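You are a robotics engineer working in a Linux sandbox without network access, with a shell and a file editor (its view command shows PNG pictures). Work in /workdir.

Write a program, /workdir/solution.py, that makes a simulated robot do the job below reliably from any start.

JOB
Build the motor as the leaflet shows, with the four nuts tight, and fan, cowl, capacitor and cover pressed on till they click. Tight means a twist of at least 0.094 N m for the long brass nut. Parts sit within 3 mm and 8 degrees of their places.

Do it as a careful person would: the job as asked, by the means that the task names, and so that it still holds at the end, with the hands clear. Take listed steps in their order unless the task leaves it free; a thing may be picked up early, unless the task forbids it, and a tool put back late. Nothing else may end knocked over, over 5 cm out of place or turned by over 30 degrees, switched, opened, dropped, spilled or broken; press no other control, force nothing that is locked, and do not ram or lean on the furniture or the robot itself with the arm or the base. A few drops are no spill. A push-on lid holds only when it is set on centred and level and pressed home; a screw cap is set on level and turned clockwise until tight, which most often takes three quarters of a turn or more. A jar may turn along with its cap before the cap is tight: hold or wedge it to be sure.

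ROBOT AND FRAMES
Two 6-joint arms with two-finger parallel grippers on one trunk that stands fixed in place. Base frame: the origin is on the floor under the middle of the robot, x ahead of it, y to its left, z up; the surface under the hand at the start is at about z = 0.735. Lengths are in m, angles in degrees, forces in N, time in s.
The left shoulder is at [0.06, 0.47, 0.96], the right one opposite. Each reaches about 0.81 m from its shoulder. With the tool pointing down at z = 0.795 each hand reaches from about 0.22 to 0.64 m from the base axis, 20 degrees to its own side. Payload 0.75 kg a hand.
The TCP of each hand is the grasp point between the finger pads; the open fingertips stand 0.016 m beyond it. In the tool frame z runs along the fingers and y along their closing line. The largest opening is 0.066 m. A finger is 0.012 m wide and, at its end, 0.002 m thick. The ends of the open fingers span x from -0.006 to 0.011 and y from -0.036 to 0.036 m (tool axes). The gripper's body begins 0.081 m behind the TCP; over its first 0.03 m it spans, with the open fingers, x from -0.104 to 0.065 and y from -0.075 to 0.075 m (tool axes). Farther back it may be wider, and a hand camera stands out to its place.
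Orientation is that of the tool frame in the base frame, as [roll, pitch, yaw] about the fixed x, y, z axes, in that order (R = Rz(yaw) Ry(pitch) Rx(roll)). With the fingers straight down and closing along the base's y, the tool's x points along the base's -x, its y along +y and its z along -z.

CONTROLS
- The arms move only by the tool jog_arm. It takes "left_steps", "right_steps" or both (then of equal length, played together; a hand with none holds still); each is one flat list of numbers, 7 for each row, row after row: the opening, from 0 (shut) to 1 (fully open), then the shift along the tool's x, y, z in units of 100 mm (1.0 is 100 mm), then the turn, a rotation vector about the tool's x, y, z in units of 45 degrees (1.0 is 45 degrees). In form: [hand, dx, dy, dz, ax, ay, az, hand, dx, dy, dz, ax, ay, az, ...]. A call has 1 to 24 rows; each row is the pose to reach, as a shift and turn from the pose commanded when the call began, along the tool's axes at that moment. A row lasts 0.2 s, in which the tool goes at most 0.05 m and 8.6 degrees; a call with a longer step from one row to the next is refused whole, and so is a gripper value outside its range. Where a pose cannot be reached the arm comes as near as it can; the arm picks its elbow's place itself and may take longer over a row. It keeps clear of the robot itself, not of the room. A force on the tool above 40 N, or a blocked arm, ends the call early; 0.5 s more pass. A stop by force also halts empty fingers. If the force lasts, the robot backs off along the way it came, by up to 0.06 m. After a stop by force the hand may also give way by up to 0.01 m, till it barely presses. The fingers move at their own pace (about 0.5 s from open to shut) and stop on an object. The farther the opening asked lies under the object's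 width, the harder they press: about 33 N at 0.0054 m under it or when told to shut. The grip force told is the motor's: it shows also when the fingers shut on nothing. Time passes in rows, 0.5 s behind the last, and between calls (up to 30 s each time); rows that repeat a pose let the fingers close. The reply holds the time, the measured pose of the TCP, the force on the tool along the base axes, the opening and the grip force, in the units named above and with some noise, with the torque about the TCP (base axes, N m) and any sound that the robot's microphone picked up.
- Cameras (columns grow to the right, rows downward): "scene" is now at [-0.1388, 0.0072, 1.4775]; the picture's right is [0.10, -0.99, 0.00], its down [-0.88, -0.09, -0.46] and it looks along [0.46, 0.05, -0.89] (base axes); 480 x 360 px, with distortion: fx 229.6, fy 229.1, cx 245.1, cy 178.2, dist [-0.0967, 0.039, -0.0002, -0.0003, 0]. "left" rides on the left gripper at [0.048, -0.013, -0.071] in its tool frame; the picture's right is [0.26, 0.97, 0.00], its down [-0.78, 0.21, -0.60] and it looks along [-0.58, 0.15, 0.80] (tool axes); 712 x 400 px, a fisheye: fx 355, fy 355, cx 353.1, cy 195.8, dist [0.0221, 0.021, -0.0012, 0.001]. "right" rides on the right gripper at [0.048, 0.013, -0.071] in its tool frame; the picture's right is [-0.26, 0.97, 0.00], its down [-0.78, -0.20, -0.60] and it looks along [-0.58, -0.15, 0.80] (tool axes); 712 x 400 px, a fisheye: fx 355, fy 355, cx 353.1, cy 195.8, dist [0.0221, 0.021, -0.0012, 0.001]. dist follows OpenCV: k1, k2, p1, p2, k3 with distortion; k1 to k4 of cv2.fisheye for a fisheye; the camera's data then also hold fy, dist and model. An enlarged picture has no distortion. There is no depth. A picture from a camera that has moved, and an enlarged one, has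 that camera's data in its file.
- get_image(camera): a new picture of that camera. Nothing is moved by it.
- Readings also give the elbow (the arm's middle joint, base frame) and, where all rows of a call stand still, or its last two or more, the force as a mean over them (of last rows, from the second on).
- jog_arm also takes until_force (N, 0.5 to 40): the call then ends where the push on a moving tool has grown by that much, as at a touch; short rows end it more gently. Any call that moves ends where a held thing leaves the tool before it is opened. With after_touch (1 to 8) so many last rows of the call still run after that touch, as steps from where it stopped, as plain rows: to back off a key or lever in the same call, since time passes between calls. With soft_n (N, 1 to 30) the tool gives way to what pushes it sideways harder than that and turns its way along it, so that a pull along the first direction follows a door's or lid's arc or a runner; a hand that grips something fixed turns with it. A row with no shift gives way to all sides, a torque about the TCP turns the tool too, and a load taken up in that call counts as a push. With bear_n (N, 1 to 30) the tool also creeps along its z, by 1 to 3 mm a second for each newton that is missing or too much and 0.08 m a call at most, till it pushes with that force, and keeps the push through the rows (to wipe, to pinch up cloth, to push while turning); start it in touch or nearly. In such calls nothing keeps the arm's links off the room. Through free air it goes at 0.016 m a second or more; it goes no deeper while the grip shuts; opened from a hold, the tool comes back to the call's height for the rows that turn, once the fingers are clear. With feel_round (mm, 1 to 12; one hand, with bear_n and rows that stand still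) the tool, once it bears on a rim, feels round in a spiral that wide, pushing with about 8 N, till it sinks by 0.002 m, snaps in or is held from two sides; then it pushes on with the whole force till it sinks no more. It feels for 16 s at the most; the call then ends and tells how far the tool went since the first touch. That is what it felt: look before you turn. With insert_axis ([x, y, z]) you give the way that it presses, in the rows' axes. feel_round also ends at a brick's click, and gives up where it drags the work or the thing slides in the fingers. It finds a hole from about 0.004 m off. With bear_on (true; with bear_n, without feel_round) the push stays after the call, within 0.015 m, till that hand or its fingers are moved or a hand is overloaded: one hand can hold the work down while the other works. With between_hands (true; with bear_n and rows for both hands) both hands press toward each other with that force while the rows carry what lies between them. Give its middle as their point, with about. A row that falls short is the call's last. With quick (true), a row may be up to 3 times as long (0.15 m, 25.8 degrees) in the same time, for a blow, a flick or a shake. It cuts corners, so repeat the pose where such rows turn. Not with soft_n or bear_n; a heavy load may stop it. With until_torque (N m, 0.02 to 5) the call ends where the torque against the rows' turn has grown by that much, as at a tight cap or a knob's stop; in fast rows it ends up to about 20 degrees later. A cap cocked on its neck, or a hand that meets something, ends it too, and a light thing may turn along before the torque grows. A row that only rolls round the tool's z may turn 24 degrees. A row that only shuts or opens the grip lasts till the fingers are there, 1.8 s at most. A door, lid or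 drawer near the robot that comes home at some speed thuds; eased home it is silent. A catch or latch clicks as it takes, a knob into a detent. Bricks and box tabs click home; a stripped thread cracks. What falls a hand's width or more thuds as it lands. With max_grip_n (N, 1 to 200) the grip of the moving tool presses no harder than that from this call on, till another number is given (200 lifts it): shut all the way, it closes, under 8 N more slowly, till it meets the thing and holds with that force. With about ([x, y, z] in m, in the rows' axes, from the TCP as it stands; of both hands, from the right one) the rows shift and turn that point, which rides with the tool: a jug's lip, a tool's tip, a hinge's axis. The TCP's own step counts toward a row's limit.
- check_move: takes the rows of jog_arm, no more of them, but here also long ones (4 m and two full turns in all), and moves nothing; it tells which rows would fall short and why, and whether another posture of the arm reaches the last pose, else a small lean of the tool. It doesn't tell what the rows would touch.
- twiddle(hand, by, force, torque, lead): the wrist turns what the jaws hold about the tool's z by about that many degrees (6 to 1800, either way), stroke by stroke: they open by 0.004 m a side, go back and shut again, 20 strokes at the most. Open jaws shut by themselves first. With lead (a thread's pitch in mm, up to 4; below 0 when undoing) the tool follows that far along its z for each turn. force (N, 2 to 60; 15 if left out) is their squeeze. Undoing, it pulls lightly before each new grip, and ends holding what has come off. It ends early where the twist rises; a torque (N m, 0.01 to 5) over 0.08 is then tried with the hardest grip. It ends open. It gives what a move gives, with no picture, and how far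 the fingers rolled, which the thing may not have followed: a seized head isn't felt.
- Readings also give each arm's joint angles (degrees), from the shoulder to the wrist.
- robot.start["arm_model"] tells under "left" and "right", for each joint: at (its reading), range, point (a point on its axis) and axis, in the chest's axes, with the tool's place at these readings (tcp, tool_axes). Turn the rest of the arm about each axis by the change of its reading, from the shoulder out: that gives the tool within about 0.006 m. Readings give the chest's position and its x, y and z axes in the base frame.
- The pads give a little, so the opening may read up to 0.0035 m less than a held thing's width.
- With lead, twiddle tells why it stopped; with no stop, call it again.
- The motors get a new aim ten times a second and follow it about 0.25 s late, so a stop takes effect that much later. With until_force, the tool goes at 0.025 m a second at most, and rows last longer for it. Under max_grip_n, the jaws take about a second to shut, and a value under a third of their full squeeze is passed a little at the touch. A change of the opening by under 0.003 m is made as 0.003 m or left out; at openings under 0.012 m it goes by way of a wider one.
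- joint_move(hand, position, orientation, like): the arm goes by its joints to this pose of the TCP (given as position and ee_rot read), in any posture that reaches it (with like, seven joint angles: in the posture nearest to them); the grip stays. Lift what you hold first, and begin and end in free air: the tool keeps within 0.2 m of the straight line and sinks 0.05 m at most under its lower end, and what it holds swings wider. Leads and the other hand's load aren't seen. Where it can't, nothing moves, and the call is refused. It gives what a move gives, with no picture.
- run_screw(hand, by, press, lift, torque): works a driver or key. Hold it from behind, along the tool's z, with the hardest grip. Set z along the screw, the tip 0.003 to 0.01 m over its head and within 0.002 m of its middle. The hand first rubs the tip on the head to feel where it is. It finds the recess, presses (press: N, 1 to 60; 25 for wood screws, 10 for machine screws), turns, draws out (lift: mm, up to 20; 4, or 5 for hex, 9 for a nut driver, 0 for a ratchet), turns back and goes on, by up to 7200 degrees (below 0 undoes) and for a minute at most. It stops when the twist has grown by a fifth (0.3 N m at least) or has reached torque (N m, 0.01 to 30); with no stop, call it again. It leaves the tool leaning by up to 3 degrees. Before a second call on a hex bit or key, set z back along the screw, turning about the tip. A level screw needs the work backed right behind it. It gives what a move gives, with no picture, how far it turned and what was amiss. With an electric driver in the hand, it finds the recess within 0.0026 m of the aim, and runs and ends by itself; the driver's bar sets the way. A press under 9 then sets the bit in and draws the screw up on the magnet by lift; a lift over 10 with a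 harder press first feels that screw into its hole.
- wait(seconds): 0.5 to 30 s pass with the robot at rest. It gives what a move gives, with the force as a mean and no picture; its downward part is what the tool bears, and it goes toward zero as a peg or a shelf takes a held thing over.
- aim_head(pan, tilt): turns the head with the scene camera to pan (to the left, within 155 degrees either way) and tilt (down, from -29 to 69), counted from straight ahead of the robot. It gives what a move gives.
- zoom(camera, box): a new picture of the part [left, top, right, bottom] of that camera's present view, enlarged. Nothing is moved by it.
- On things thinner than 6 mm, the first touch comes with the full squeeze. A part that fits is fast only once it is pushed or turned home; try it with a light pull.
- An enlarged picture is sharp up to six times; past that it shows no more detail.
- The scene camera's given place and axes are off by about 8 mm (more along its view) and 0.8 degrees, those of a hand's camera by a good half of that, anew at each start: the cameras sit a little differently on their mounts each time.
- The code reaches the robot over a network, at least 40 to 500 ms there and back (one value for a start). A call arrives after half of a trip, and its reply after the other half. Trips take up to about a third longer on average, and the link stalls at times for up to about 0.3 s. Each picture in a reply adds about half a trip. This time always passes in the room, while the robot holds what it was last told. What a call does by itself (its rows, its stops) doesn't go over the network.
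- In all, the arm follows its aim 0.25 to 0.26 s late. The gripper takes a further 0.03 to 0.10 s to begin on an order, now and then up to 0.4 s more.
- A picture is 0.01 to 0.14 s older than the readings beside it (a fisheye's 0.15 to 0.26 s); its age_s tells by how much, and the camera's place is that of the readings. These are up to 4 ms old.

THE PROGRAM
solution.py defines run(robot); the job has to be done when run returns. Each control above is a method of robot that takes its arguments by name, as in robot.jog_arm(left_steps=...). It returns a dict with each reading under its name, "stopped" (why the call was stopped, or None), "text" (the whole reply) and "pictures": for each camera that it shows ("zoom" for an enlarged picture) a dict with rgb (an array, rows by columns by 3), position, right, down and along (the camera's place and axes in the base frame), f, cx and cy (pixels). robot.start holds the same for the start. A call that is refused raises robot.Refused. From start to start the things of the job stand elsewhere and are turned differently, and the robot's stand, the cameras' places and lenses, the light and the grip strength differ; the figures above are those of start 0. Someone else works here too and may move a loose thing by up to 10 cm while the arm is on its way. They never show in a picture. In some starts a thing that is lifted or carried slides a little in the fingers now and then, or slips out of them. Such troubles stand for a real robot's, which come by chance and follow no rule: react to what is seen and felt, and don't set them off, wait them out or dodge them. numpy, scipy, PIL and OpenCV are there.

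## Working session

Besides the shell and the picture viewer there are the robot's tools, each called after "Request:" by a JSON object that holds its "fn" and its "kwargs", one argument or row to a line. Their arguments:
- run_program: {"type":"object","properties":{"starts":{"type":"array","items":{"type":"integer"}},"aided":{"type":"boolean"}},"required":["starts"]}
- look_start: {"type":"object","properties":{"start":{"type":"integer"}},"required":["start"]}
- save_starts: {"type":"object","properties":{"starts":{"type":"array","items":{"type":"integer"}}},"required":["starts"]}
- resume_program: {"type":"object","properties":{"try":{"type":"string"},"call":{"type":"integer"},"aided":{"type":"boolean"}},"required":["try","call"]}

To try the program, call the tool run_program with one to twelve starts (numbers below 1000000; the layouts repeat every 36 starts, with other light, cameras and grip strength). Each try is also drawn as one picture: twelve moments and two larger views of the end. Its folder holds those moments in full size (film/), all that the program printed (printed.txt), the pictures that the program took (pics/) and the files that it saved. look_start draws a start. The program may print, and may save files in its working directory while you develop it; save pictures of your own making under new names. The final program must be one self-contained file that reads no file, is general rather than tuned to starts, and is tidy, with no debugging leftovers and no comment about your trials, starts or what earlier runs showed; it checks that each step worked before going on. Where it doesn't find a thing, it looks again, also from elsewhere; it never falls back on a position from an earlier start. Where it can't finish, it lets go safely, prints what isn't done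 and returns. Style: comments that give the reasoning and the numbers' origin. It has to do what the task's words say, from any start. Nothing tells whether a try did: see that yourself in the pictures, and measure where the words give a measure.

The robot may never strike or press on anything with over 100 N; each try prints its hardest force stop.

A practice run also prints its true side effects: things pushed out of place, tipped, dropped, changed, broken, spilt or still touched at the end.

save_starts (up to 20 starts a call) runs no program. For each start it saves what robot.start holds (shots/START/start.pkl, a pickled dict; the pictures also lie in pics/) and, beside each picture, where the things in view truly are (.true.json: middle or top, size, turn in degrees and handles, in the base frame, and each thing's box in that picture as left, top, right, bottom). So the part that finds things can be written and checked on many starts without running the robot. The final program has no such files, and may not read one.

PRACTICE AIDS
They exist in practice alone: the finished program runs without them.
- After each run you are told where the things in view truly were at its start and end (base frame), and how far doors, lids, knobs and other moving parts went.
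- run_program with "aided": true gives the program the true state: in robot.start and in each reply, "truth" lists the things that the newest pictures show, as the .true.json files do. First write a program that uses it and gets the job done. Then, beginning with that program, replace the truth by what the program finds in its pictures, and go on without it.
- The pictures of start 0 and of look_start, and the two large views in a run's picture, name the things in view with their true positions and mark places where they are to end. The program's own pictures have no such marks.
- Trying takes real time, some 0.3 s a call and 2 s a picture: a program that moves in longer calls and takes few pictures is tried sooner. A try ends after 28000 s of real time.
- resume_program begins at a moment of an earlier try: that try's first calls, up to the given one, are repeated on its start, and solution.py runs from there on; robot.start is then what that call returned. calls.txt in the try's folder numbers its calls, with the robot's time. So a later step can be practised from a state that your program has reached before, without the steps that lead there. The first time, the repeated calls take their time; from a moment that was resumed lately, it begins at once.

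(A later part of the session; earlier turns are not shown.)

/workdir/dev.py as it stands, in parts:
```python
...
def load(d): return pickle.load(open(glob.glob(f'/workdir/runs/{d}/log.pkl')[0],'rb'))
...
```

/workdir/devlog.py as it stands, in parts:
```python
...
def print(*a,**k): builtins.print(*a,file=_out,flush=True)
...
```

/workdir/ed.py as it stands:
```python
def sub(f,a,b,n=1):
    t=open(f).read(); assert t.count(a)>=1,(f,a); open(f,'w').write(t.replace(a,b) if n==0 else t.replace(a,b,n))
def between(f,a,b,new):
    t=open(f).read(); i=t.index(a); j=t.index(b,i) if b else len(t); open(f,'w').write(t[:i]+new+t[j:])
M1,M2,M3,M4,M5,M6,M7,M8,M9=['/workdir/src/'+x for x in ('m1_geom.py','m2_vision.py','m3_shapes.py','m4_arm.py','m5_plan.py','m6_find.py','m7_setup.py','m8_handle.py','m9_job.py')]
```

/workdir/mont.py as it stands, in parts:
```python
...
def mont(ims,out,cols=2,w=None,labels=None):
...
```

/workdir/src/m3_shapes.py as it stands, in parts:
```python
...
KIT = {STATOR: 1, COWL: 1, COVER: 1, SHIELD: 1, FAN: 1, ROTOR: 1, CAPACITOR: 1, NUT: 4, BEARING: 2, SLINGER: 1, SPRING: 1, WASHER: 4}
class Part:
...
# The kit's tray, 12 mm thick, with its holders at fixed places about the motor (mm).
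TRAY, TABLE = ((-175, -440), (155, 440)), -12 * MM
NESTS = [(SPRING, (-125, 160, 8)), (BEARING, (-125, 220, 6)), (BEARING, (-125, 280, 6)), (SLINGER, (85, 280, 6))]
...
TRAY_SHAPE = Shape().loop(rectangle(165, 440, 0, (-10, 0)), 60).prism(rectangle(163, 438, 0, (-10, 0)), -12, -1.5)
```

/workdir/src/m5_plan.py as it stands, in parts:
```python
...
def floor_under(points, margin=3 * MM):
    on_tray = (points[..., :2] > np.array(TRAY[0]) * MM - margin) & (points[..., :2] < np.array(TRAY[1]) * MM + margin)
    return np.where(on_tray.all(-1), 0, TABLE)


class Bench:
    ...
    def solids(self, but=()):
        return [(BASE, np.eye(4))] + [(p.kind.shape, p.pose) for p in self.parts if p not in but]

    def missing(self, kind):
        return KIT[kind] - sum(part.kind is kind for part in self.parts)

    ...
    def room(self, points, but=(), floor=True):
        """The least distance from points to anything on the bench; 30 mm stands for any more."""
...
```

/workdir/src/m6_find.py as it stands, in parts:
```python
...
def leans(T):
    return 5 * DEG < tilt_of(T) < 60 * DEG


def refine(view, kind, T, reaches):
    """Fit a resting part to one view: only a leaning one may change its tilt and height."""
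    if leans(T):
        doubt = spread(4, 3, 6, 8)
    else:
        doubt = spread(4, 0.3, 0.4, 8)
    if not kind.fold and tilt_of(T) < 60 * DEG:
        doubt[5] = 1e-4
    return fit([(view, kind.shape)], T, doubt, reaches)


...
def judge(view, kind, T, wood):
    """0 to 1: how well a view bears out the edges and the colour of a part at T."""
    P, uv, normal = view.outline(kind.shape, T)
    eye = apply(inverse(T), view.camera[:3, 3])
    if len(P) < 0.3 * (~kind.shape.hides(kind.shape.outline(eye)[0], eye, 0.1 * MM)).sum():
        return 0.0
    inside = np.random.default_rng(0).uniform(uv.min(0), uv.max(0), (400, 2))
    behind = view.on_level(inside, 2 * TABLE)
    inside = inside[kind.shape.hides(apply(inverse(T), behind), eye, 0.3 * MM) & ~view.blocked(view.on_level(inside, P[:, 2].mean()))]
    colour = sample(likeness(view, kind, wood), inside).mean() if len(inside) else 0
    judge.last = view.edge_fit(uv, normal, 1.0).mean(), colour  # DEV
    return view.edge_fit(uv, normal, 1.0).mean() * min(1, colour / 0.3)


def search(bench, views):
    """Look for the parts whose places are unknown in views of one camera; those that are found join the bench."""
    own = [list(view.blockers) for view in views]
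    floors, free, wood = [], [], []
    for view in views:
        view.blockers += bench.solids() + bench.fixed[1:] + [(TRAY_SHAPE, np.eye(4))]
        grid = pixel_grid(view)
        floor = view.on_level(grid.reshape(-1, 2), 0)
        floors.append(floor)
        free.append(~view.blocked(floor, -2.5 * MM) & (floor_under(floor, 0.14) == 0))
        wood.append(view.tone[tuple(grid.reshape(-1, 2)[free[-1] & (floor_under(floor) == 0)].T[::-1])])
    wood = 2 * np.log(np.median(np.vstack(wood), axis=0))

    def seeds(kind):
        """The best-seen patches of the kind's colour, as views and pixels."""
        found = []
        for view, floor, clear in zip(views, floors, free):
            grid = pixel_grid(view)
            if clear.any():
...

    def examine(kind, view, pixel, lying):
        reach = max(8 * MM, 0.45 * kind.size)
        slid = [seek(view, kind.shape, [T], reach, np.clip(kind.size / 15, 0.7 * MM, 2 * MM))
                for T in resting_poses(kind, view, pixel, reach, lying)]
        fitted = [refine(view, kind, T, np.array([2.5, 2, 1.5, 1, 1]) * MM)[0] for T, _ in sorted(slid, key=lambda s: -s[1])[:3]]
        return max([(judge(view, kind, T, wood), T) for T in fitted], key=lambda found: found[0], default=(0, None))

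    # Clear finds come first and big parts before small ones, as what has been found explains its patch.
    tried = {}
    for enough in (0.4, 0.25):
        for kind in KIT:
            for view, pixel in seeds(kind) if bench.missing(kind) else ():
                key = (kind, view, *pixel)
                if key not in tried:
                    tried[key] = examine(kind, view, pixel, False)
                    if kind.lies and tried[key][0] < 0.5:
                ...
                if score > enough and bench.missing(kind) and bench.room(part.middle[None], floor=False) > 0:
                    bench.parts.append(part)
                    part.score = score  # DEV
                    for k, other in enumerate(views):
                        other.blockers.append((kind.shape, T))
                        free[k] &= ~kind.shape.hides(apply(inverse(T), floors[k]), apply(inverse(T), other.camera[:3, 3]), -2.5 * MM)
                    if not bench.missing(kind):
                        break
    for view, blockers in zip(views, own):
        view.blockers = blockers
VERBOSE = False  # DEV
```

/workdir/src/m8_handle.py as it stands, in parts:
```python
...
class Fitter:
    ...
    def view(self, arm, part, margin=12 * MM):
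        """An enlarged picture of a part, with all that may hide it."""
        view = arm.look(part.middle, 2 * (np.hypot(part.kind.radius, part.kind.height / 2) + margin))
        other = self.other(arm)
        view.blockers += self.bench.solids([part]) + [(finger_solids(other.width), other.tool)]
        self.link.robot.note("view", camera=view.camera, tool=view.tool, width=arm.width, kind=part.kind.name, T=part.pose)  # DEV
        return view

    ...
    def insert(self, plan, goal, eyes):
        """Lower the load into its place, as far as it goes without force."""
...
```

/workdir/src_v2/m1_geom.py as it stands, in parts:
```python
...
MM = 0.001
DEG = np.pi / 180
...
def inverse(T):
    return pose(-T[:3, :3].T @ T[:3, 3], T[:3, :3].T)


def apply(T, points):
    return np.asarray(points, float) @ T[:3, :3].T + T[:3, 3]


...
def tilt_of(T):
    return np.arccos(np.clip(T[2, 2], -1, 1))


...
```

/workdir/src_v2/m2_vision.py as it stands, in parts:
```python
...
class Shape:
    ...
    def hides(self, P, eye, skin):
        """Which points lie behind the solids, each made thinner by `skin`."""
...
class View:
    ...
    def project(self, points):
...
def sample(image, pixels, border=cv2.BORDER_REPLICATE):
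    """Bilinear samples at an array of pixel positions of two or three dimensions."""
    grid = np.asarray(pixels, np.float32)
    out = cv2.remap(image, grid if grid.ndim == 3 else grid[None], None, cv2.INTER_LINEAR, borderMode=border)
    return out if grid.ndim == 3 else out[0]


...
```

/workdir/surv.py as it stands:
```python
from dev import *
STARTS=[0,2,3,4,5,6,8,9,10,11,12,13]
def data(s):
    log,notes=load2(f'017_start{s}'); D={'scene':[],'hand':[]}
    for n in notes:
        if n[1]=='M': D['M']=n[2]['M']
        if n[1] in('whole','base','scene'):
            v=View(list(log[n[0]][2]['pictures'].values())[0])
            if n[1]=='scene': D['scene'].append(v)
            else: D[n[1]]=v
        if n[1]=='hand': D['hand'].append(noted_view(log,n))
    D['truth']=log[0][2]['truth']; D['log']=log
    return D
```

```bash
cd /workdir && python3 - <<'EOF'
from ed import *
sub(M6,'''        view.blockers += bench.solids() + bench.fixed[1:] + [(TRAY_SHAPE, np.eye(4))]
''','''        view.blockers += bench.solids() + bench.fixed[1:]
''')
sub(M6,'''(floor_under(floor, 0.14) == 0))
''','''(floor_under(floor, 0.14) == 0) & (floor[:, 0] > TABLE_FRONT))
        view.blockers.append((TRAY_SHAPE, np.eye(4)))
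''')
sub(M3,'TRAY, TABLE = ((-175, -440), (155, 440)), -12 * MM','TRAY, TABLE, TABLE_FRONT = ((-175, -440), (155, 440)), -12 * MM, -230 * MM')
EOF
python3 tmp/f2.py 6 13 v; python3 tmp/f2.py
```

```text
    try stator 0.48 [0.48 0.35] [ -96.1  -346.03   -0.26] 1
    try cowl 0.77 [0.77 0.53] [179.82  15.11  18.03] 90
    try cover 0.84 [0.84 0.94] [-172.14 -362.54   -0.24] 1
    try top end shield 0.59 [0.59 0.78] [152.42 182.93 -11.81] 0
    try fan 0.60 [0.6 0.6] [  39.45 -262.18    0.02] 0
    try rotor 0.68 [0.68 0.37] [138.17 360.78  -0.12] 0
    try capacitor 0.66 [0.69 0.28] [144.63 -67.27  -0.02] 0
    try nut 0.68 [0.68 0.56] [ 144.56 -219.5    -0.12] 1
    try nut 0.76 [0.76 0.62] [-156.72  -26.04   -0.05] 1
    try nut 0.72 [0.76 0.28] [-207.04  -64.44   -5.71] 90
    try nut 0.68 [0.68 0.51] [ 83.24 -29.28  -0.02] 0
start 6 3s 0s missing []
    stato 0.48 e447 | cowl 0.77 e436 t90 | cover 0.84 e-1 | top e 0.59 e17 z-12 | fan 0.60 e0 | rotor 0.68 e0 | capac 0.66 e-1 | nut 0.68 e1 | nut 0.76 e0 | nut 0.72 e0 t90 z-6 | nut 0.68 e199
    try stator 0.83 [0.83 0.56] [160.98 260.77 -11.98] 1
    try cowl 0.64 [0.64 0.41] [  95.97 -175.52   -0.27] 0
    try cover 0.92 [0.92 0.73] [ 107.74 -314.84    0.24] 3
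    try top end shield 0.54 [0.54 0.75] [157.96  64.29 -11.98] 1
    try fan 0.53 [0.53 0.75] [  18.37 -140.18    0.1 ] 2
    try rotor 0.19 [0.19 0.33] [-162.75  -92.05  -11.96] 0
    try rotor 0.52 [0.66 0.23] [ 32.46 308.21  -0.18] 0
    try capacitor 0.71 [0.71 0.46] [-147.68  -93.2     0.03] 0
    try nut 0.59 [0.59 0.56] [-158.72 -300.64   -0.1 ] 1
    try nut 0.60 [0.6  0.57] [-122.76 -323.55   -0.13] 1
    try nut 0.55 [0.63 0.26] [-184.63 -148.16  -12.1 ] 1
    try nut 0.58 [0.58 0.34] [162.51 -99.98 -12.01] 1
start 13 2s 0s missing []
    stato 0.83 e19 z-12 | cowl 0.64 e-1 | cover 0.92 e-1 | top e 0.54 e18 z-12 | fan 0.53 e1 | rotor 0.52 e1 | capac 0.71 e-1 | nut 0.59 e1 | nut 0.60 e1 | nut 0.55 e0 z-12 | nut 0.58 e0 z-12
start 0 5s 0s missing []
    stato 0.88 e0 | cowl 0.74 e-1 | cover 0.88 e-1 | fan 0.59 e17 z-12 | rotor 0.55 e0 | capac 0.72 e-1 | nut 0.72 e1 | nut 0.73 e1 | nut 0.72 e0 | nut 0.74 e0 | top e 0.26 e446 t25
start 2 2s 0s missing []
    stato 0.88 e0 | cowl 0.49 e-1 t89 | cover 0.85 e-1 | top e 0.42 e1 t23 z-3 | fan 0.54 e1 | rotor 0.66 e19 z-12 | capac 0.65 e-1 | nut 0.69 e0 | nut 0.70 e0 | nut 0.72 e1 | nut 0.53 e1 t90 z-6
start 3 5s 0s missing []
    stato 0.82 e18 z-12 | cowl 0.60 e-1 | cover 0.92 e-1 | top e 0.55 e17 z-12 | fan 0.62 e0 | capac 0.72 e-1 | nut 0.63 e0 | nut 0.68 e0 | nut 0.66 e0 | nut 0.50 e0 z-12 | H:rotor 0.74 e0
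start 4 2s 0s missing []
    stato 0.81 e1 | cowl 0.66 e-1 | cover 0.89 e-1 | top e 0.62 e0 | fan 0.71 e0 | rotor 0.62 e0 | capac 0.59 e-1 t88 | nut 0.68 e1 | nut 0.72 e1 | nut 0.72 e0 | nut 0.68 e1
start 5 2s 0s missing []
    stato 0.78 e1 | cowl 0.68 e-1 | cover 0.89 e-1 | top e 0.55 e19 z-12 | fan 0.58 e0 | rotor 0.63 e1 | capac 0.61 e-1 t90 | nut 0.72 e0 | nut 0.69 e0 | nut 0.60 e1 t90 z-6 | nut 0.58 e0
start 6 3s 0s missing []
    stato 0.48 e447 | cowl 0.77 e436 t90 | cover 0.84 e-1 | top e 0.59 e17 z-12 | fan 0.60 e0 | rotor 0.68 e0 | capac 0.66 e-1 | nut 0.68 e1 | nut 0.76 e0 | nut 0.72 e0 t90 z-6 | nut 0.68 e199
start 8 2s 0s missing []
    stato 0.85 e1 | cowl 0.70 e-1 | cover 0.88 e-1 | top e 0.43 e3 t26 z-5 | fan 0.57 e0 | rotor 0.57 e0 | capac 0.73 e-1 | nut 0.69 e1 | nut 0.69 e1 | nut 0.75 e0 | nut 0.51 e1 z-12
start 9 3s 0s missing []
    stato 0.80 e19 z-12 | cowl 0.75 e-1 | cover 0.84 e-1 | top e 0.61 e0 | fan 0.59 e1 | rotor 0.68 e0 | capac 0.43 e-1 t90 | nut 0.66 e0 | nut 0.66 e0 | nut 0.73 e0 | nut 0.63 e1
start 10 7s 0s missing []
    stato 0.85 e0 | cowl 0.74 e1 | cover 0.94 e-1 z-12 | fan 0.67 e0 | rotor 0.57 e0 | capac 0.51 e-1 t87 | nut 0.75 e0 | nut 0.63 e0 | nut 0.52 e0 | nut 0.76 e219 | top e 0.34 e3
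start 11 2s 1s missing []
    stato 0.85 e1 | cowl 0.56 e4 | cover 0.83 e-1 | top e 0.58 e17 z-12 | fan 0.58 e0 | rotor 0.66 e0 | capac 0.74 e-1 | nut 0.69 e1 | nut 0.69 e0 | nut 0.69 e258 | H:nut 0.44 e1 t90 z-6
start 12 3s 0s missing []
    stato 0.40 e377 | cowl 0.62 e-1 t91 | cover 0.97 e-1 z-12 | top e 0.59 e0 | fan 0.49 e10 t21 z-7 | rotor 0.58 e1 | capac 0.71 e-1 z-12 | nut 0.61 e0 | nut 0.65 e1 | nut 0.62 e0 | nut 0.72 e0
start 13 2s 0s missing []
    stato 0.83 e19 z-12 | cowl 0.64 e-1 | cover 0.92 e-1 | top e 0.54 e18 z-12 | fan 0.53 e1 | rotor 0.52 e1 | capac 0.71 e-1 | nut 0.59 e1 | nut 0.60 e1 | nut 0.55 e0 z-12 | nut 0.58 e0 z-12
```

```bash
cd /workdir && python3 - <<'EOF'
from ed import *
sub(M6,'''def refine(view''','''def rests(kind, T):
    """Could a part stay at T: not in the tray, and not hanging beside it?"""
    hull = apply(T, kind.hull)
    if (hull[:, 2] - floor_under(hull, -3 * MM)).min() < -3 * MM:
        return False
    return hull[:, 2].min() < TABLE + 4 * MM or floor_under(apply(T, kind.middle), 4 * MM) == 0


def refine(view''')
sub(M6,'''    if len(P) < 0.3 * (~kind''','''    if not rests(kind, T) or len(P) < 0.3 * (~kind''')
sub(M6,'''        fitted = [refine(view, kind, T, np.array([2.5, 2, 1.5, 1, 1]) * MM)[0] for T, _ in sorted(slid, key=lambda s: -s[1])[:3]]
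''','''        slid = [T for T, _ in sorted(slid, key=lambda found: -found[1]) if leans(T) or rests(kind, T)]
        fitted = [refine(view, kind, T, np.array([2.5, 2, 1.5, 1, 1]) * MM)[0] for T in slid[:3]]
''')
between(M6,'    # Clear finds come','    for view, blockers in zip','''    # Big parts come before small ones, as what has been found explains its patch of colour.
    for kind in KIT:
        finds = []
        for view, pixel in seeds(kind) if bench.missing(kind) else ():
            found = examine(kind, view, pixel, False)
            if kind.lies and found[0] < 0.55:
                score, T = examine(kind, view, pixel, True)
                found = (score - 0.1, T) if score - 0.1 > found[0] else found
            finds.append(found)
            if VERBOSE and found[1] is not None: judge(view, kind, found[1], wood); print("    try", kind.name, "%.2f" % found[0], np.array(getattr(judge, "last", 0)), found[1][:3, 3] / MM, "%.0f" % (tilt_of(found[1]) / DEG))  # DEV
        for score, T in sorted(finds, key=lambda found: -found[0]):
            if score > enough and bench.missing(kind) and bench.room(apply(T, kind.middle)[None], floor=False) > 0:
                bench.parts.append(Part(kind, T))
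                bench.parts[-1].score = score  # DEV
                for k, view in enumerate(views):
                    view.blockers.append((kind.shape, T))
                    free[k] &= ~kind.shape.hides(apply(inverse(T), floors[k]), apply(inverse(T), view.camera[:3, 3]), -2.5 * MM)
''')
sub(M6,'def search(bench, views):','def search(bench, views, enough=0.38):')
EOF
python3 tmp/f2.py; python3 tmp/f2.py 0 2 4 9 10 12 v | grep -v "try nut"
```

```text
start 0 7s 2s missing []
    stato 0.88 e0 | cowl 0.74 e-1 | cover 0.88 e-1 | fan 0.61 e1 | rotor 0.55 e0 | capac 0.72 e-1 | nut 0.74 e0 | nut 0.73 e1 | nut 0.72 e0 | nut 0.72 e1 | H:top e 0.63 e412 t31
start 2 9s 0s missing []
    stato 0.88 e0 | cowl 0.39 e-1 t89 | cover 0.85 e-1 | top e 0.42 e1 t23 z-3 | fan 0.54 e1 | rotor 0.64 e1 | capac 0.65 e-1 | nut 0.72 e1 | nut 0.70 e0 | nut 0.69 e0 | nut 0.43 e1 t90 z-6
start 3 8s 2s missing []
    stato 0.80 e2 | cowl 0.60 e-1 | cover 0.92 e-1 | top e 0.52 e0 | fan 0.62 e0 | capac 0.72 e-1 | nut 0.68 e0 | nut 0.66 e0 | nut 0.63 e0 | nut 0.50 e0 z-12 | H:rotor 0.74 e0
start 4 7s 0s missing []
    stato 0.81 e1 | cowl 0.66 e-1 | cover 0.89 e-1 | top e 0.62 e0 | fan 0.71 e0 | rotor 0.62 e0 | capac 0.69 e-1 | nut 0.72 e0 | nut 0.72 e1 | nut 0.68 e1 | nut 0.68 e1
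start 5 9s 0s missing []
    stato 0.78 e1 | cowl 0.68 e-1 | cover 0.89 e-1 | top e 0.53 e1 | fan 0.58 e0 | rotor 0.63 e1 | capac 0.51 e-1 t90 | nut 0.72 e0 | nut 0.69 e0 | nut 0.58 e0 | nut 0.50 e1 t90 z-6
start 6 10s 0s missing []
    stato 0.58 e23 t89 | cowl 0.76 e1 | cover 0.84 e-1 | top e 0.57 e0 | fan 0.60 e0 | rotor 0.68 e0 | capac 0.66 e-1 | nut 0.76 e0 | nut 0.68 e1 | nut 0.68 e199 | nut 0.62 e0 t90 z-6
start 8 8s 0s missing []
    stato 0.85 e1 | cowl 0.70 e-1 | cover 0.88 e-1 | top e 0.43 e3 t26 z-5 | fan 0.57 e0 | rotor 0.57 e0 | capac 0.73 e-1 | nut 0.75 e0 | nut 0.69 e1 | nut 0.69 e1 | nut 0.51 e1 z-12
start 9 7s 9s missing []
    stato 0.79 e2 | cowl 0.75 e-1 | cover 0.84 e-1 | top e 0.61 e0 | fan 0.59 e1 | rotor 0.68 e0 | nut 0.73 e0 | nut 0.66 e0 | nut 0.66 e0 | nut 0.63 e1 | H:capac 0.41 e-1 t91
start 10 8s 2s missing []
    stato 0.85 e0 | cowl 0.74 e1 | cover 0.68 e-1 | fan 0.67 e0 | rotor 0.57 e0 | capac 0.41 e-1 t87 | nut 0.76 e219 | nut 0.75 e0 | nut 0.63 e0 | nut 0.52 e0 | H:top e 0.61 e1
start 11 6s 2s missing ['nut']
    stato 0.85 e1 | cowl 0.56 e4 | cover 0.83 e-1 | top e 0.56 e0 | fan 0.58 e0 | rotor 0.66 e0 | capac 0.74 e-1 | nut 0.69 e1 | nut 0.69 e258 | nut 0.69 e0
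start 12 8s 0s missing []
    stato 0.78 e1 | cowl 0.58 e-1 | cover 0.85 e-1 | top e 0.59 e0 | fan 0.49 e8 t19 z-6 | rotor 0.58 e1 | capac 0.68 e-1 | nut 0.72 e0 | nut 0.65 e1 | nut 0.62 e0 | nut 0.61 e0
start 13 8s 0s missing []
    stato 0.82 e2 | cowl 0.64 e-1 | cover 0.92 e-1 | top e 0.52 e0 | fan 0.53 e1 | rotor 0.52 e1 | capac 0.71 e-1 | nut 0.60 e1 | nut 0.59 e1 | nut 0.58 e0 z-12 | nut 0.55 e0 z-12
    try stator 0.88 [0.88 0.4 ] [ 23.58 170.15  -0.23] 0
    try stator 0.49 [0.49 0.37] [  20.58 -152.98   -0.2 ] 1
    try cowl 0.74 [0.74 0.57] [  51.57 -161.38   -0.29] 0
    try cover 0.88 [0.88 0.84] [ -70.2 -184.2    0.1] 1
    try top end shield 0.00 [0.88 0.84] [ 135.58 -237.16    1.62] 28
    try top end shield 0.23 [0.23 0.64] [ 215.46 -161.38    1.02] 28
    try top end shield 0.23 [0.23 0.53] [-163.53   46.8    -0.04] 0
    try top end shield 0.05 [0.14 0.11] [ -55.8  -122.44   -0.03] 1
    try top end shield 0.01 [0.04 0.09] [-107.4  -467.29  -12.01] 0
    try fan 0.61 [0.61 0.8 ] [ 152.64 -257.44   -0.01] 0
    try fan 0.09 [0.17 0.17] [ -74.28 -101.28   -0.03] 0
    try fan 0.10 [0.1  0.51] [ 242.65 -170.38  -12.03] 0
    try fan 0.16 [0.16 0.46] [-146.22   44.96    0.02] 0
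    try fan 0.19 [0.21 0.27] [ 81.19 290.92  -0.02] 1
    try rotor 0.15 [0.16 0.28] [-103.21 -103.51   -0.06] 1
    try rotor 0.38 [0.48 0.53] [ 221.54 -231.07    3.45] 88
    try rotor 0.25 [0.25 0.44] [-186.77   19.    -12.01] 0
    try rotor 0.55 [0.65 0.26] [ 24.7  258.72  -0.15] 0
    try rotor 0.00 [0.01 0.08] [-122.59 -409.63   -0.01] 0
    try capacitor 0.72 [0.72 0.36] [ -81.02 -104.28    0.03] 0
    try capacitor 0.36 [0.46 0.8 ] [ 250.91 -148.91    0.5 ] 91
    try capacitor 0.18 [0.18 0.46] [-155.87   29.84   -0.03] 0
    try capacitor 0.01 [0.03 0.11] [-101.25 -435.3     0.01] 0
    try capacitor 0.01 [0.05 0.03] [120.31 171.08  -0.01] 0
    try top end shield 0.01 [0.03 0.09] [-181.16  449.53   -1.03] 27
    try top end shield 0.63 [0.63 0.5 ] [ 207.43 -105.4    -1.57] 31
start 0 8s 2s missing []
    stato 0.88 e0 | cowl 0.74 e-1 | cover 0.88 e-1 | fan 0.61 e1 | rotor 0.55 e0 | capac 0.72 e-1 | nut 0.74 e0 | nut 0.73 e1 | nut 0.72 e0 | nut 0.72 e1 | H:top e 0.63 e412 t31
    try stator 0.88 [0.88 0.34] [ 19.49 206.2   -0.32] 1
    try stator 0.24 [0.34 0.31] [148.16 118.23  29.96] 88
    try cowl 0.39 [0.49 0.4 ] [131.65 157.76  29.76] 89
    try cover 0.85 [0.85 0.77] [ -55.38 -323.8    -0.01] 1
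    try cover 0.39 [0.39 0.52] [-242.93 -433.97  -12.01] 0
    try cover 0.39 [0.39 0.66] [-243.04 -479.98  -12.  ] 0
    try cover 0.16 [0.27 0.18] [-208.64 -287.87  -12.18] 1
    try cover 0.26 [0.45 0.17] [-208.41 -181.29  -11.98] 0
    try top end shield 0.42 [0.42 0.84] [161.89 -21.25  -2.61] 23
    try top end shield 0.12 [0.12 0.41] [  74.98 -131.65   -0.03] 0
    try top end shield 0.06 [0.14 0.12] [146.29 374.54   0.87] 27
    try top end shield 0.02 [0.06 0.08] [-196.38 -461.76   -6.86] 10
    try top end shield 0.06 [0.14 0.13] [-81.35 -98.47  -0.02] 1
    try fan 0.54 [0.54 0.73] [  98.6  -136.15   -0.12] 0
    try fan 0.20 [0.22 0.27] [173.2  373.15  -3.69] 15
    try fan 0.07 [0.15 0.13] [ -91.24 -114.44    0.03] 0
    try fan 0.00 [0.15 0.13] [ 147.9  -214.59  -10.93] 45
    try fan 0.00 [0.15 0.13] [ 164.3  -302.17  -11.24] 44
    try rotor 0.64 [0.65 0.29] [109.53 338.24  -0.1 ] 0
    try rotor 0.12 [0.2  0.19] [-129.21 -105.82    0.14] 1
    try rotor 0.02 [0.09 0.07] [ 128.75 -173.06   -0.07] 1
    try rotor 0.00 [0.02 0.04] [  78.31 -268.75   -0.02] 0
    try rotor 0.06 [0.16 0.11] [-222.82  -63.53  -11.95] 1
    try capacitor 0.65 [0.73 0.27] [-104.03 -112.06    0.02] 0
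    try capacitor 0.01 [0.04 0.06] [ 125.23 -193.99    0.01] 0
    try capacitor 0.03 [0.14 0.07] [-187.    -68.61  -11.98] 1
    try capacitor 0.00 [0.02 0.08] [ 141.97 -303.56    0.01] 0
    try capacitor 0.03 [0.11 0.08] [-187.4   -45.04  -11.99] 0
start 2 9s 0s missing []
    stato 0.88 e0 | cowl 0.39 e-1 t89 | cover 0.85 e-1 | top e 0.42 e1 t23 z-3 | fan 0.54 e1 | rotor 0.64 e1 | capac 0.65 e-1 | nut 0.72 e1 | nut 0.70 e0 | nut 0.69 e0 | nut 0.43 e1 t90 z-6
    try stator 0.81 [0.81 0.45] [119.21  73.89  -0.58] 0
    try stator 0.35 [0.43 0.24] [ 106.52 -276.58   -0.16] 1
    try cowl 0.66 [0.66 0.39] [ 152.93 -290.71   -0.29] 0
    try cover 0.89 [0.89 0.82] [-105.57 -356.22    0.02] 2
    try top end shield 0.62 [0.62 0.68] [ -9.77 180.94  -0.15] 0
    try top end shield 0.14 [0.14 0.43] [-167.94  -88.13   -0.  ] 1
    try top end shield 0.35 [0.35 0.6 ] [196.17 254.81  -2.33] 27
    try top end shield 0.00 [0.35 0.6 ] [138.14 376.1   -3.76] 13
    try top end shield 0.12 [0.17 0.21] [ 103.34 -214.68   -0.03] 1
    try fan 0.71 [0.71 0.7 ] [-157.31  -88.98    0.02] 1
    try fan 0.26 [0.26 0.31] [161.62 379.    -0.48] 24
    try fan 0.22 [0.22 0.35] [209.76 272.85 -12.01] 1
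    try fan 0.15 [0.18 0.25] [ 123.97 -226.95    0.08] 0
    try fan 0.00 [0.18 0.25] [-181.54   49.82   -8.13] 4
    try rotor 0.62 [0.65 0.28] [ 97.4  344.83  -0.2 ] 0
    try rotor 0.25 [0.25 0.8 ] [195.71 277.06 -11.98] 1
    try rotor 0.17 [0.2  0.25] [  46.64 -204.11   -0.  ] 1
    try rotor 0.13 [0.13 0.35] [-222.03  -72.81  -11.97] 1
    try rotor 0.03 [0.11 0.07] [-225.82   73.26  -12.  ] 1
    try capacitor 0.49 [0.59 0.78] [242.24 252.83   0.54] 88
    try capacitor 0.22 [0.32 0.83] [231.82 247.64   0.53] 90
    try capacitor 0.69 [0.69 0.42] [  82.8  -212.56   -0.1 ] 0
    try capacitor 0.02 [0.08 0.09] [-188.47  -44.42  -11.99] 0
    try capacitor 0.31 [0.44 0.21] [  72.56 -209.88   -0.08] 1
start 4 8s 0s missing []
    stato 0.81 e1 | cowl 0.66 e-1 | cover 0.89 e-1 | top e 0.62 e0 | fan 0.71 e0 | rotor 0.62 e0 | capac 0.69 e-1 | nut 0.72 e0 | nut 0.72 e1 | nut 0.68 e1 | nut 0.68 e1
    try stator 0.79 [0.79 0.54] [150.18  96.07  -0.79] 0
    try stator 0.46 [0.46 0.33] [ -65.44 -192.65   -0.07] 1
    try cowl 0.75 [0.75 0.51] [ -29.71 -208.43   -0.39] 0
    try cover 0.84 [0.84 0.75] [  63.73 -261.07    0.05] 1
    try top end shield 0.61 [0.61 0.79] [ 24.22 177.99  -0.18] 0
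    try top end shield 0.09 [0.23 0.11] [ 175.6  -109.62   -3.1 ] 28
    try top end shield 0.00 [0.23 0.11] [ 178.44 -237.41   -4.46] 31
    try top end shield 0.35 [0.35 0.71] [203.18 -52.25   1.14] 27
    try top end shield 0.10 [0.14 0.2 ] [-44.31 392.31  -0.07] 1
    try fan 0.59 [0.59 0.8 ] [124.48 -98.27  -0.02] 0
    try fan 0.12 [0.12 0.94] [ 233.03 -266.06  -12.  ] 0
    try fan 0.32 [0.32 0.55] [223.29 -34.2  -12.06] 1
    try fan 0.19 [0.19 0.32] [-35.76 385.23   0.07] 0
    try fan 0.00 [0.19 0.32] [-194.95  -41.57   -1.14] 16
    try rotor 0.21 [0.21 0.38] [ 107.1  -249.91   -0.12] 1
    try rotor 0.24 [0.34 0.81] [ 215.26 -111.27    3.35] 90
    try rotor 0.68 [0.68 0.3 ] [-93.56 354.22  -0.22] 0
    try rotor 0.02 [0.11 0.05] [-206.34  -68.18  -12.05] 1
    try rotor 0.01 [0.05 0.08] [-225.91   77.68  -11.97] 1
    try capacitor 0.33 [0.43 0.94] [ 217.13 -242.56    0.57] 90
    try capacitor 0.34 [0.44 0.71] [251.35 -35.03   0.46] 91
    try capacitor 0.24 [0.34 0.91] [232.42 -98.13   0.51] 90
    try capacitor 0.03 [0.09 0.09] [-187.62  -58.89  -12.  ] 1
    try capacitor 0.02 [0.07 0.07] [-188.22  -13.62  -12.01] 1
    try capacitor 0.16 [0.16 0.8 ] [-226.99  448.84  -11.99] 1
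    try capacitor 0.13 [0.13 0.58] [-227.07  332.06  -12.04] 0
    try capacitor 0.16 [0.16 0.59] [-227.41  347.77  -12.01] 1
    try capacitor 0.18 [0.18 0.31] [-227.96  231.63  -12.05] 0
    try capacitor 0.22 [0.23 0.28] [-228.14  196.42  -11.98] 1
    try capacitor 0.00 [0.   0.12] [172.21 361.69 -12.02] 0
    try capacitor 0.00 [0.   0.15] [-68.05 458.13 -12.  ] 0
    try capacitor 0.00 [0.   0.11] [173.72 431.03 -12.01] 0
    try capacitor 0.00 [0.   0.13] [ -9.29 467.78 -12.  ] 0
    try capacitor 0.00 [0.17 0.1 ] [163.39 244.75 -12.  ] 0
    try capacitor 0.23 [0.23 0.84] [193.83 -98.93 -11.67] 1
    try capacitor 0.33 [0.43 0.94] [ 219.48 -220.47    0.74] 89
    try capacitor 0.00 [0.02 0.08] [182.8  172.23 -12.01] 0
    try capacitor 0.15 [0.15 0.56] [-220.94  160.96  -12.1 ] 0
    try capacitor 0.19 [0.19 0.66] [191.18 -66.58 -11.87] 1
    try capacitor 0.35 [0.45 0.95] [ 220.9  -217.84    0.69] 90
    try capacitor 0.08 [0.22 0.24] [-173.13  126.7     0.5 ] 88
    try capacitor 0.10 [0.24 0.13] [-187.39  201.67  -12.  ] 2
    try capacitor 0.08 [0.08 0.84] [-232.87 -218.36  -12.  ] 1
    try capacitor 0.04 [0.04 0.79] [-235.   -265.31  -12.02] 0
    try capacitor 0.41 [0.51 0.84] [ 217.51 -241.44    0.24] 91
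    try capacitor 0.15 [0.15 0.85] [-230.49 -155.67  -12.02] 0
    try capacitor 0.05 [0.05 0.67] [-234.97 -323.41  -12.  ] 0
start 9 8s 9s missing []
    stato 0.79 e2 | cowl 0.75 e-1 | cover 0.84 e-1 | top e 0.61 e0 | fan 0.59 e1 | rotor 0.68 e0 | nut 0.73 e0 | nut 0.66 e0 | nut 0.66 e0 | nut 0.63 e1 | H:capac 0.41 e-1 t91
    try stator 0.85 [0.85 0.34] [-129.86  -51.16   -0.42] 0
    try stator 0.46 [0.47 0.29] [  46.2  -208.5     0.08] 0
    try cowl 0.74 [0.74 0.46] [  85.67 -218.4    -0.3 ] 0
    try cover 0.68 [0.68 0.66] [ 144.98 -341.34    0.18] 2
    try cover 0.40 [0.4  0.62] [-243.23 -476.64  -12.01] 0
    try cover 0.18 [0.25 0.22] [-214.79 -298.75  -11.99] 0
    try cover 0.47 [0.47 0.52] [-243.13  -46.7   -12.  ] 0
    try cover 0.38 [0.38 0.51] [-243.11 -166.81  -12.  ] 0
    try top end shield 0.25 [0.25 0.47] [171.46 135.33   0.18] 25
    try top end shield 0.29 [0.29 0.42] [185.21   5.53  -2.84] 27
    try top end shield 0.14 [0.14 0.41] [ -39.24 -186.01   -0.19] 3
    try top end shield 0.21 [0.26 0.24] [154.6  174.41  -1.53] 26
    try top end shield 0.00 [0.26 0.24] [134.85 388.69  -4.81] 26
    try fan 0.20 [0.2  0.79] [122.65 117.11   0.03] 0
    try fan 0.20 [0.2  0.42] [196.66 134.99 -12.05] 0
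    try fan 0.22 [0.22 0.59] [214.84 177.81 -11.94] 1
    try fan 0.67 [0.67 0.74] [ -20.11 -189.11   -0.06] 0
    try fan 0.23 [0.23 0.35] [210.35  36.37 -12.03] 1
    try rotor 0.16 [0.16 0.49] [46.34 92.11 -0.03] 1
    try rotor 0.23 [0.33 0.72] [216.19  75.1    3.31] 91
    try rotor 0.25 [0.35 0.83] [242.56 -11.53   3.31] 90
    try rotor 0.57 [0.69 0.25] [ 61.14 358.14  -0.13] 0
    try rotor 0.02 [0.15 0.03] [-186.85  -29.61  -11.98] 1
    try capacitor 0.20 [0.3  0.74] [97.57 90.94 12.58] 89
    try capacitor 0.41 [0.51 0.68] [217.39 164.47   0.52] 87
    try capacitor 0.21 [0.21 0.57] [185.61 131.87 -11.96] 1
    try capacitor 0.24 [0.24 0.71] [212.63  54.91 -12.11] 0
    try capacitor 0.32 [0.42 0.72] [251.98  -7.53   0.63] 90
    try top end shield 0.06 [0.07 0.3 ] [-198.81  406.35   -3.27] 24
    try top end shield 0.00 [0.07 0.3 ] [107.45 114.89   0.06] 0
    try top end shield 0.61 [0.61 0.8 ] [109.31 115.02  -0.37] 0
start 10 9s 2s missing []
    stato 0.85 e0 | cowl 0.74 e1 | cover 0.68 e-1 | fan 0.67 e0 | rotor 0.57 e0 | capac 0.41 e-1 t87 | nut 0.76 e219 | nut 0.75 e0 | nut 0.63 e0 | nut 0.52 e0 | H:top e 0.61 e1
    try stator 0.40 [0.48 0.25] [  58.59 -253.64   -0.03] 1
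    try stator 0.78 [0.84 0.28] [-163.28   50.37   -0.59] 1
    try stator 0.07 [0.19 0.11] [-133.09   48.21    0.03] 2
    try cowl 0.58 [0.58 0.42] [ 101.32 -271.93   -0.23] 0
    try cover 0.85 [0.85 0.7 ] [134.94  12.79  -0.17] 1
    try cover 0.25 [0.36 0.21] [-214.6    53.93  -11.88] 0
    try cover 0.45 [0.45 0.38] [-242.85  279.87  -11.99] 0
    try cover 0.34 [0.34 0.38] [-243.09  -53.25  -12.  ] 0
    try cover 0.38 [0.38 0.39] [-243.34 -172.71  -12.  ] 0
    try top end shield 0.59 [0.59 0.79] [-32.08 163.04  -0.09] 0
    try top end shield 0.00 [0.59 0.79] [ 139.23 -179.08   -2.91] 28
    try top end shield 0.00 [0.59 0.79] [139.3  -64.82   0.  ] 28
    try top end shield 0.28 [0.28 0.47] [209.97 249.37  -2.72] 22
    try top end shield 0.07 [0.11 0.19] [ -6.62 386.74   0.03] 1
    try fan 0.49 [0.49 0.79] [ 162.4  -185.72   -5.77] 19
    try fan 0.21 [0.22 0.29] [172.08 -60.93  -6.15] 14
    try fan 0.16 [0.22 0.23] [-13.15 380.11  -0.01] 0
    try fan 0.25 [0.25 0.48] [237.86 275.1  -12.03] 0
    try fan 0.04 [0.11 0.1 ] [-192.52  -67.86   -5.31] 16
    try rotor 0.14 [0.14 0.34] [109.23 -51.9   -0.06] 1
    try rotor 0.58 [0.67 0.26] [-53.93 348.95  -0.15] 1
    try rotor 0.33 [0.43 0.48] [208.61 330.37   3.41] 91
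    try rotor 0.01 [0.1  0.03] [-186.9   191.64  -12.02] 1
    try rotor 0.01 [0.05 0.08] [-251.67  -41.84  -11.99] 1
    try capacitor 0.68 [0.68 0.45] [146.12 -58.53   0.01] 1
    try capacitor 0.50 [0.6  0.94] [247.88 245.7    0.52] 90
    try capacitor 0.02 [0.08 0.06] [-186.32  196.03  -12.02] 1
    try capacitor 0.01 [0.04 0.04] [ 120.46 -108.17    0.03] 1
    try capacitor 0.07 [0.27 0.18] [132.24 -69.89  12.65] 89
start 12 8s 0s missing []
    stato 0.78 e1 | cowl 0.58 e-1 | cover 0.85 e-1 | top e 0.59 e0 | fan 0.49 e8 t19 z-6 | rotor 0.58 e1 | capac 0.68 e-1 | nut 0.72 e0 | nut 0.65 e1 | nut 0.62 e0 | nut 0.61 e0
```

```bash
cd /workdir && cat > tmp/f3.py <<'EOF'
import sys; sys.path.insert(0,'/workdir')
from surv import *
ST=pickle.load(open('tmp/sceneT.pkl','rb')); ims=[]
for s in STARTS:
    D=data(s)
    for v in D['scene']: v.camera=inverse(ST[s])@v.given
    X,Y=np.meshgrid(np.arange(330,-260,-1.5),np.arange(520,-520,-1.5),indexing='ij'); P=np.stack([X,Y,0*X-12],-1).reshape(-1,3)*MM
    im=np.zeros((*X.shape,3),np.uint8); best=np.full(X.shape,9.)
    for v in D['scene']:
        uv=v.project(P).reshape(*X.shape,2); a=np.abs(uv/[480,360]-.5).max(-1); m=(a<best)&(a<.5); im[m]=sample(v.rgb,uv)[m]; best[m]=a[m]
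    im=np.ascontiguousarray(im[:,:,::-1])
    for x in (200,240,-230): r=int((330-x)/1.5); im[r,::6]=(0,0,255)
    ims.append(im)
mont(ims,'tmp/m.png',3,660,STARTS)
EOF
python3 tmp/f3.py
```

```text
(no output)
```

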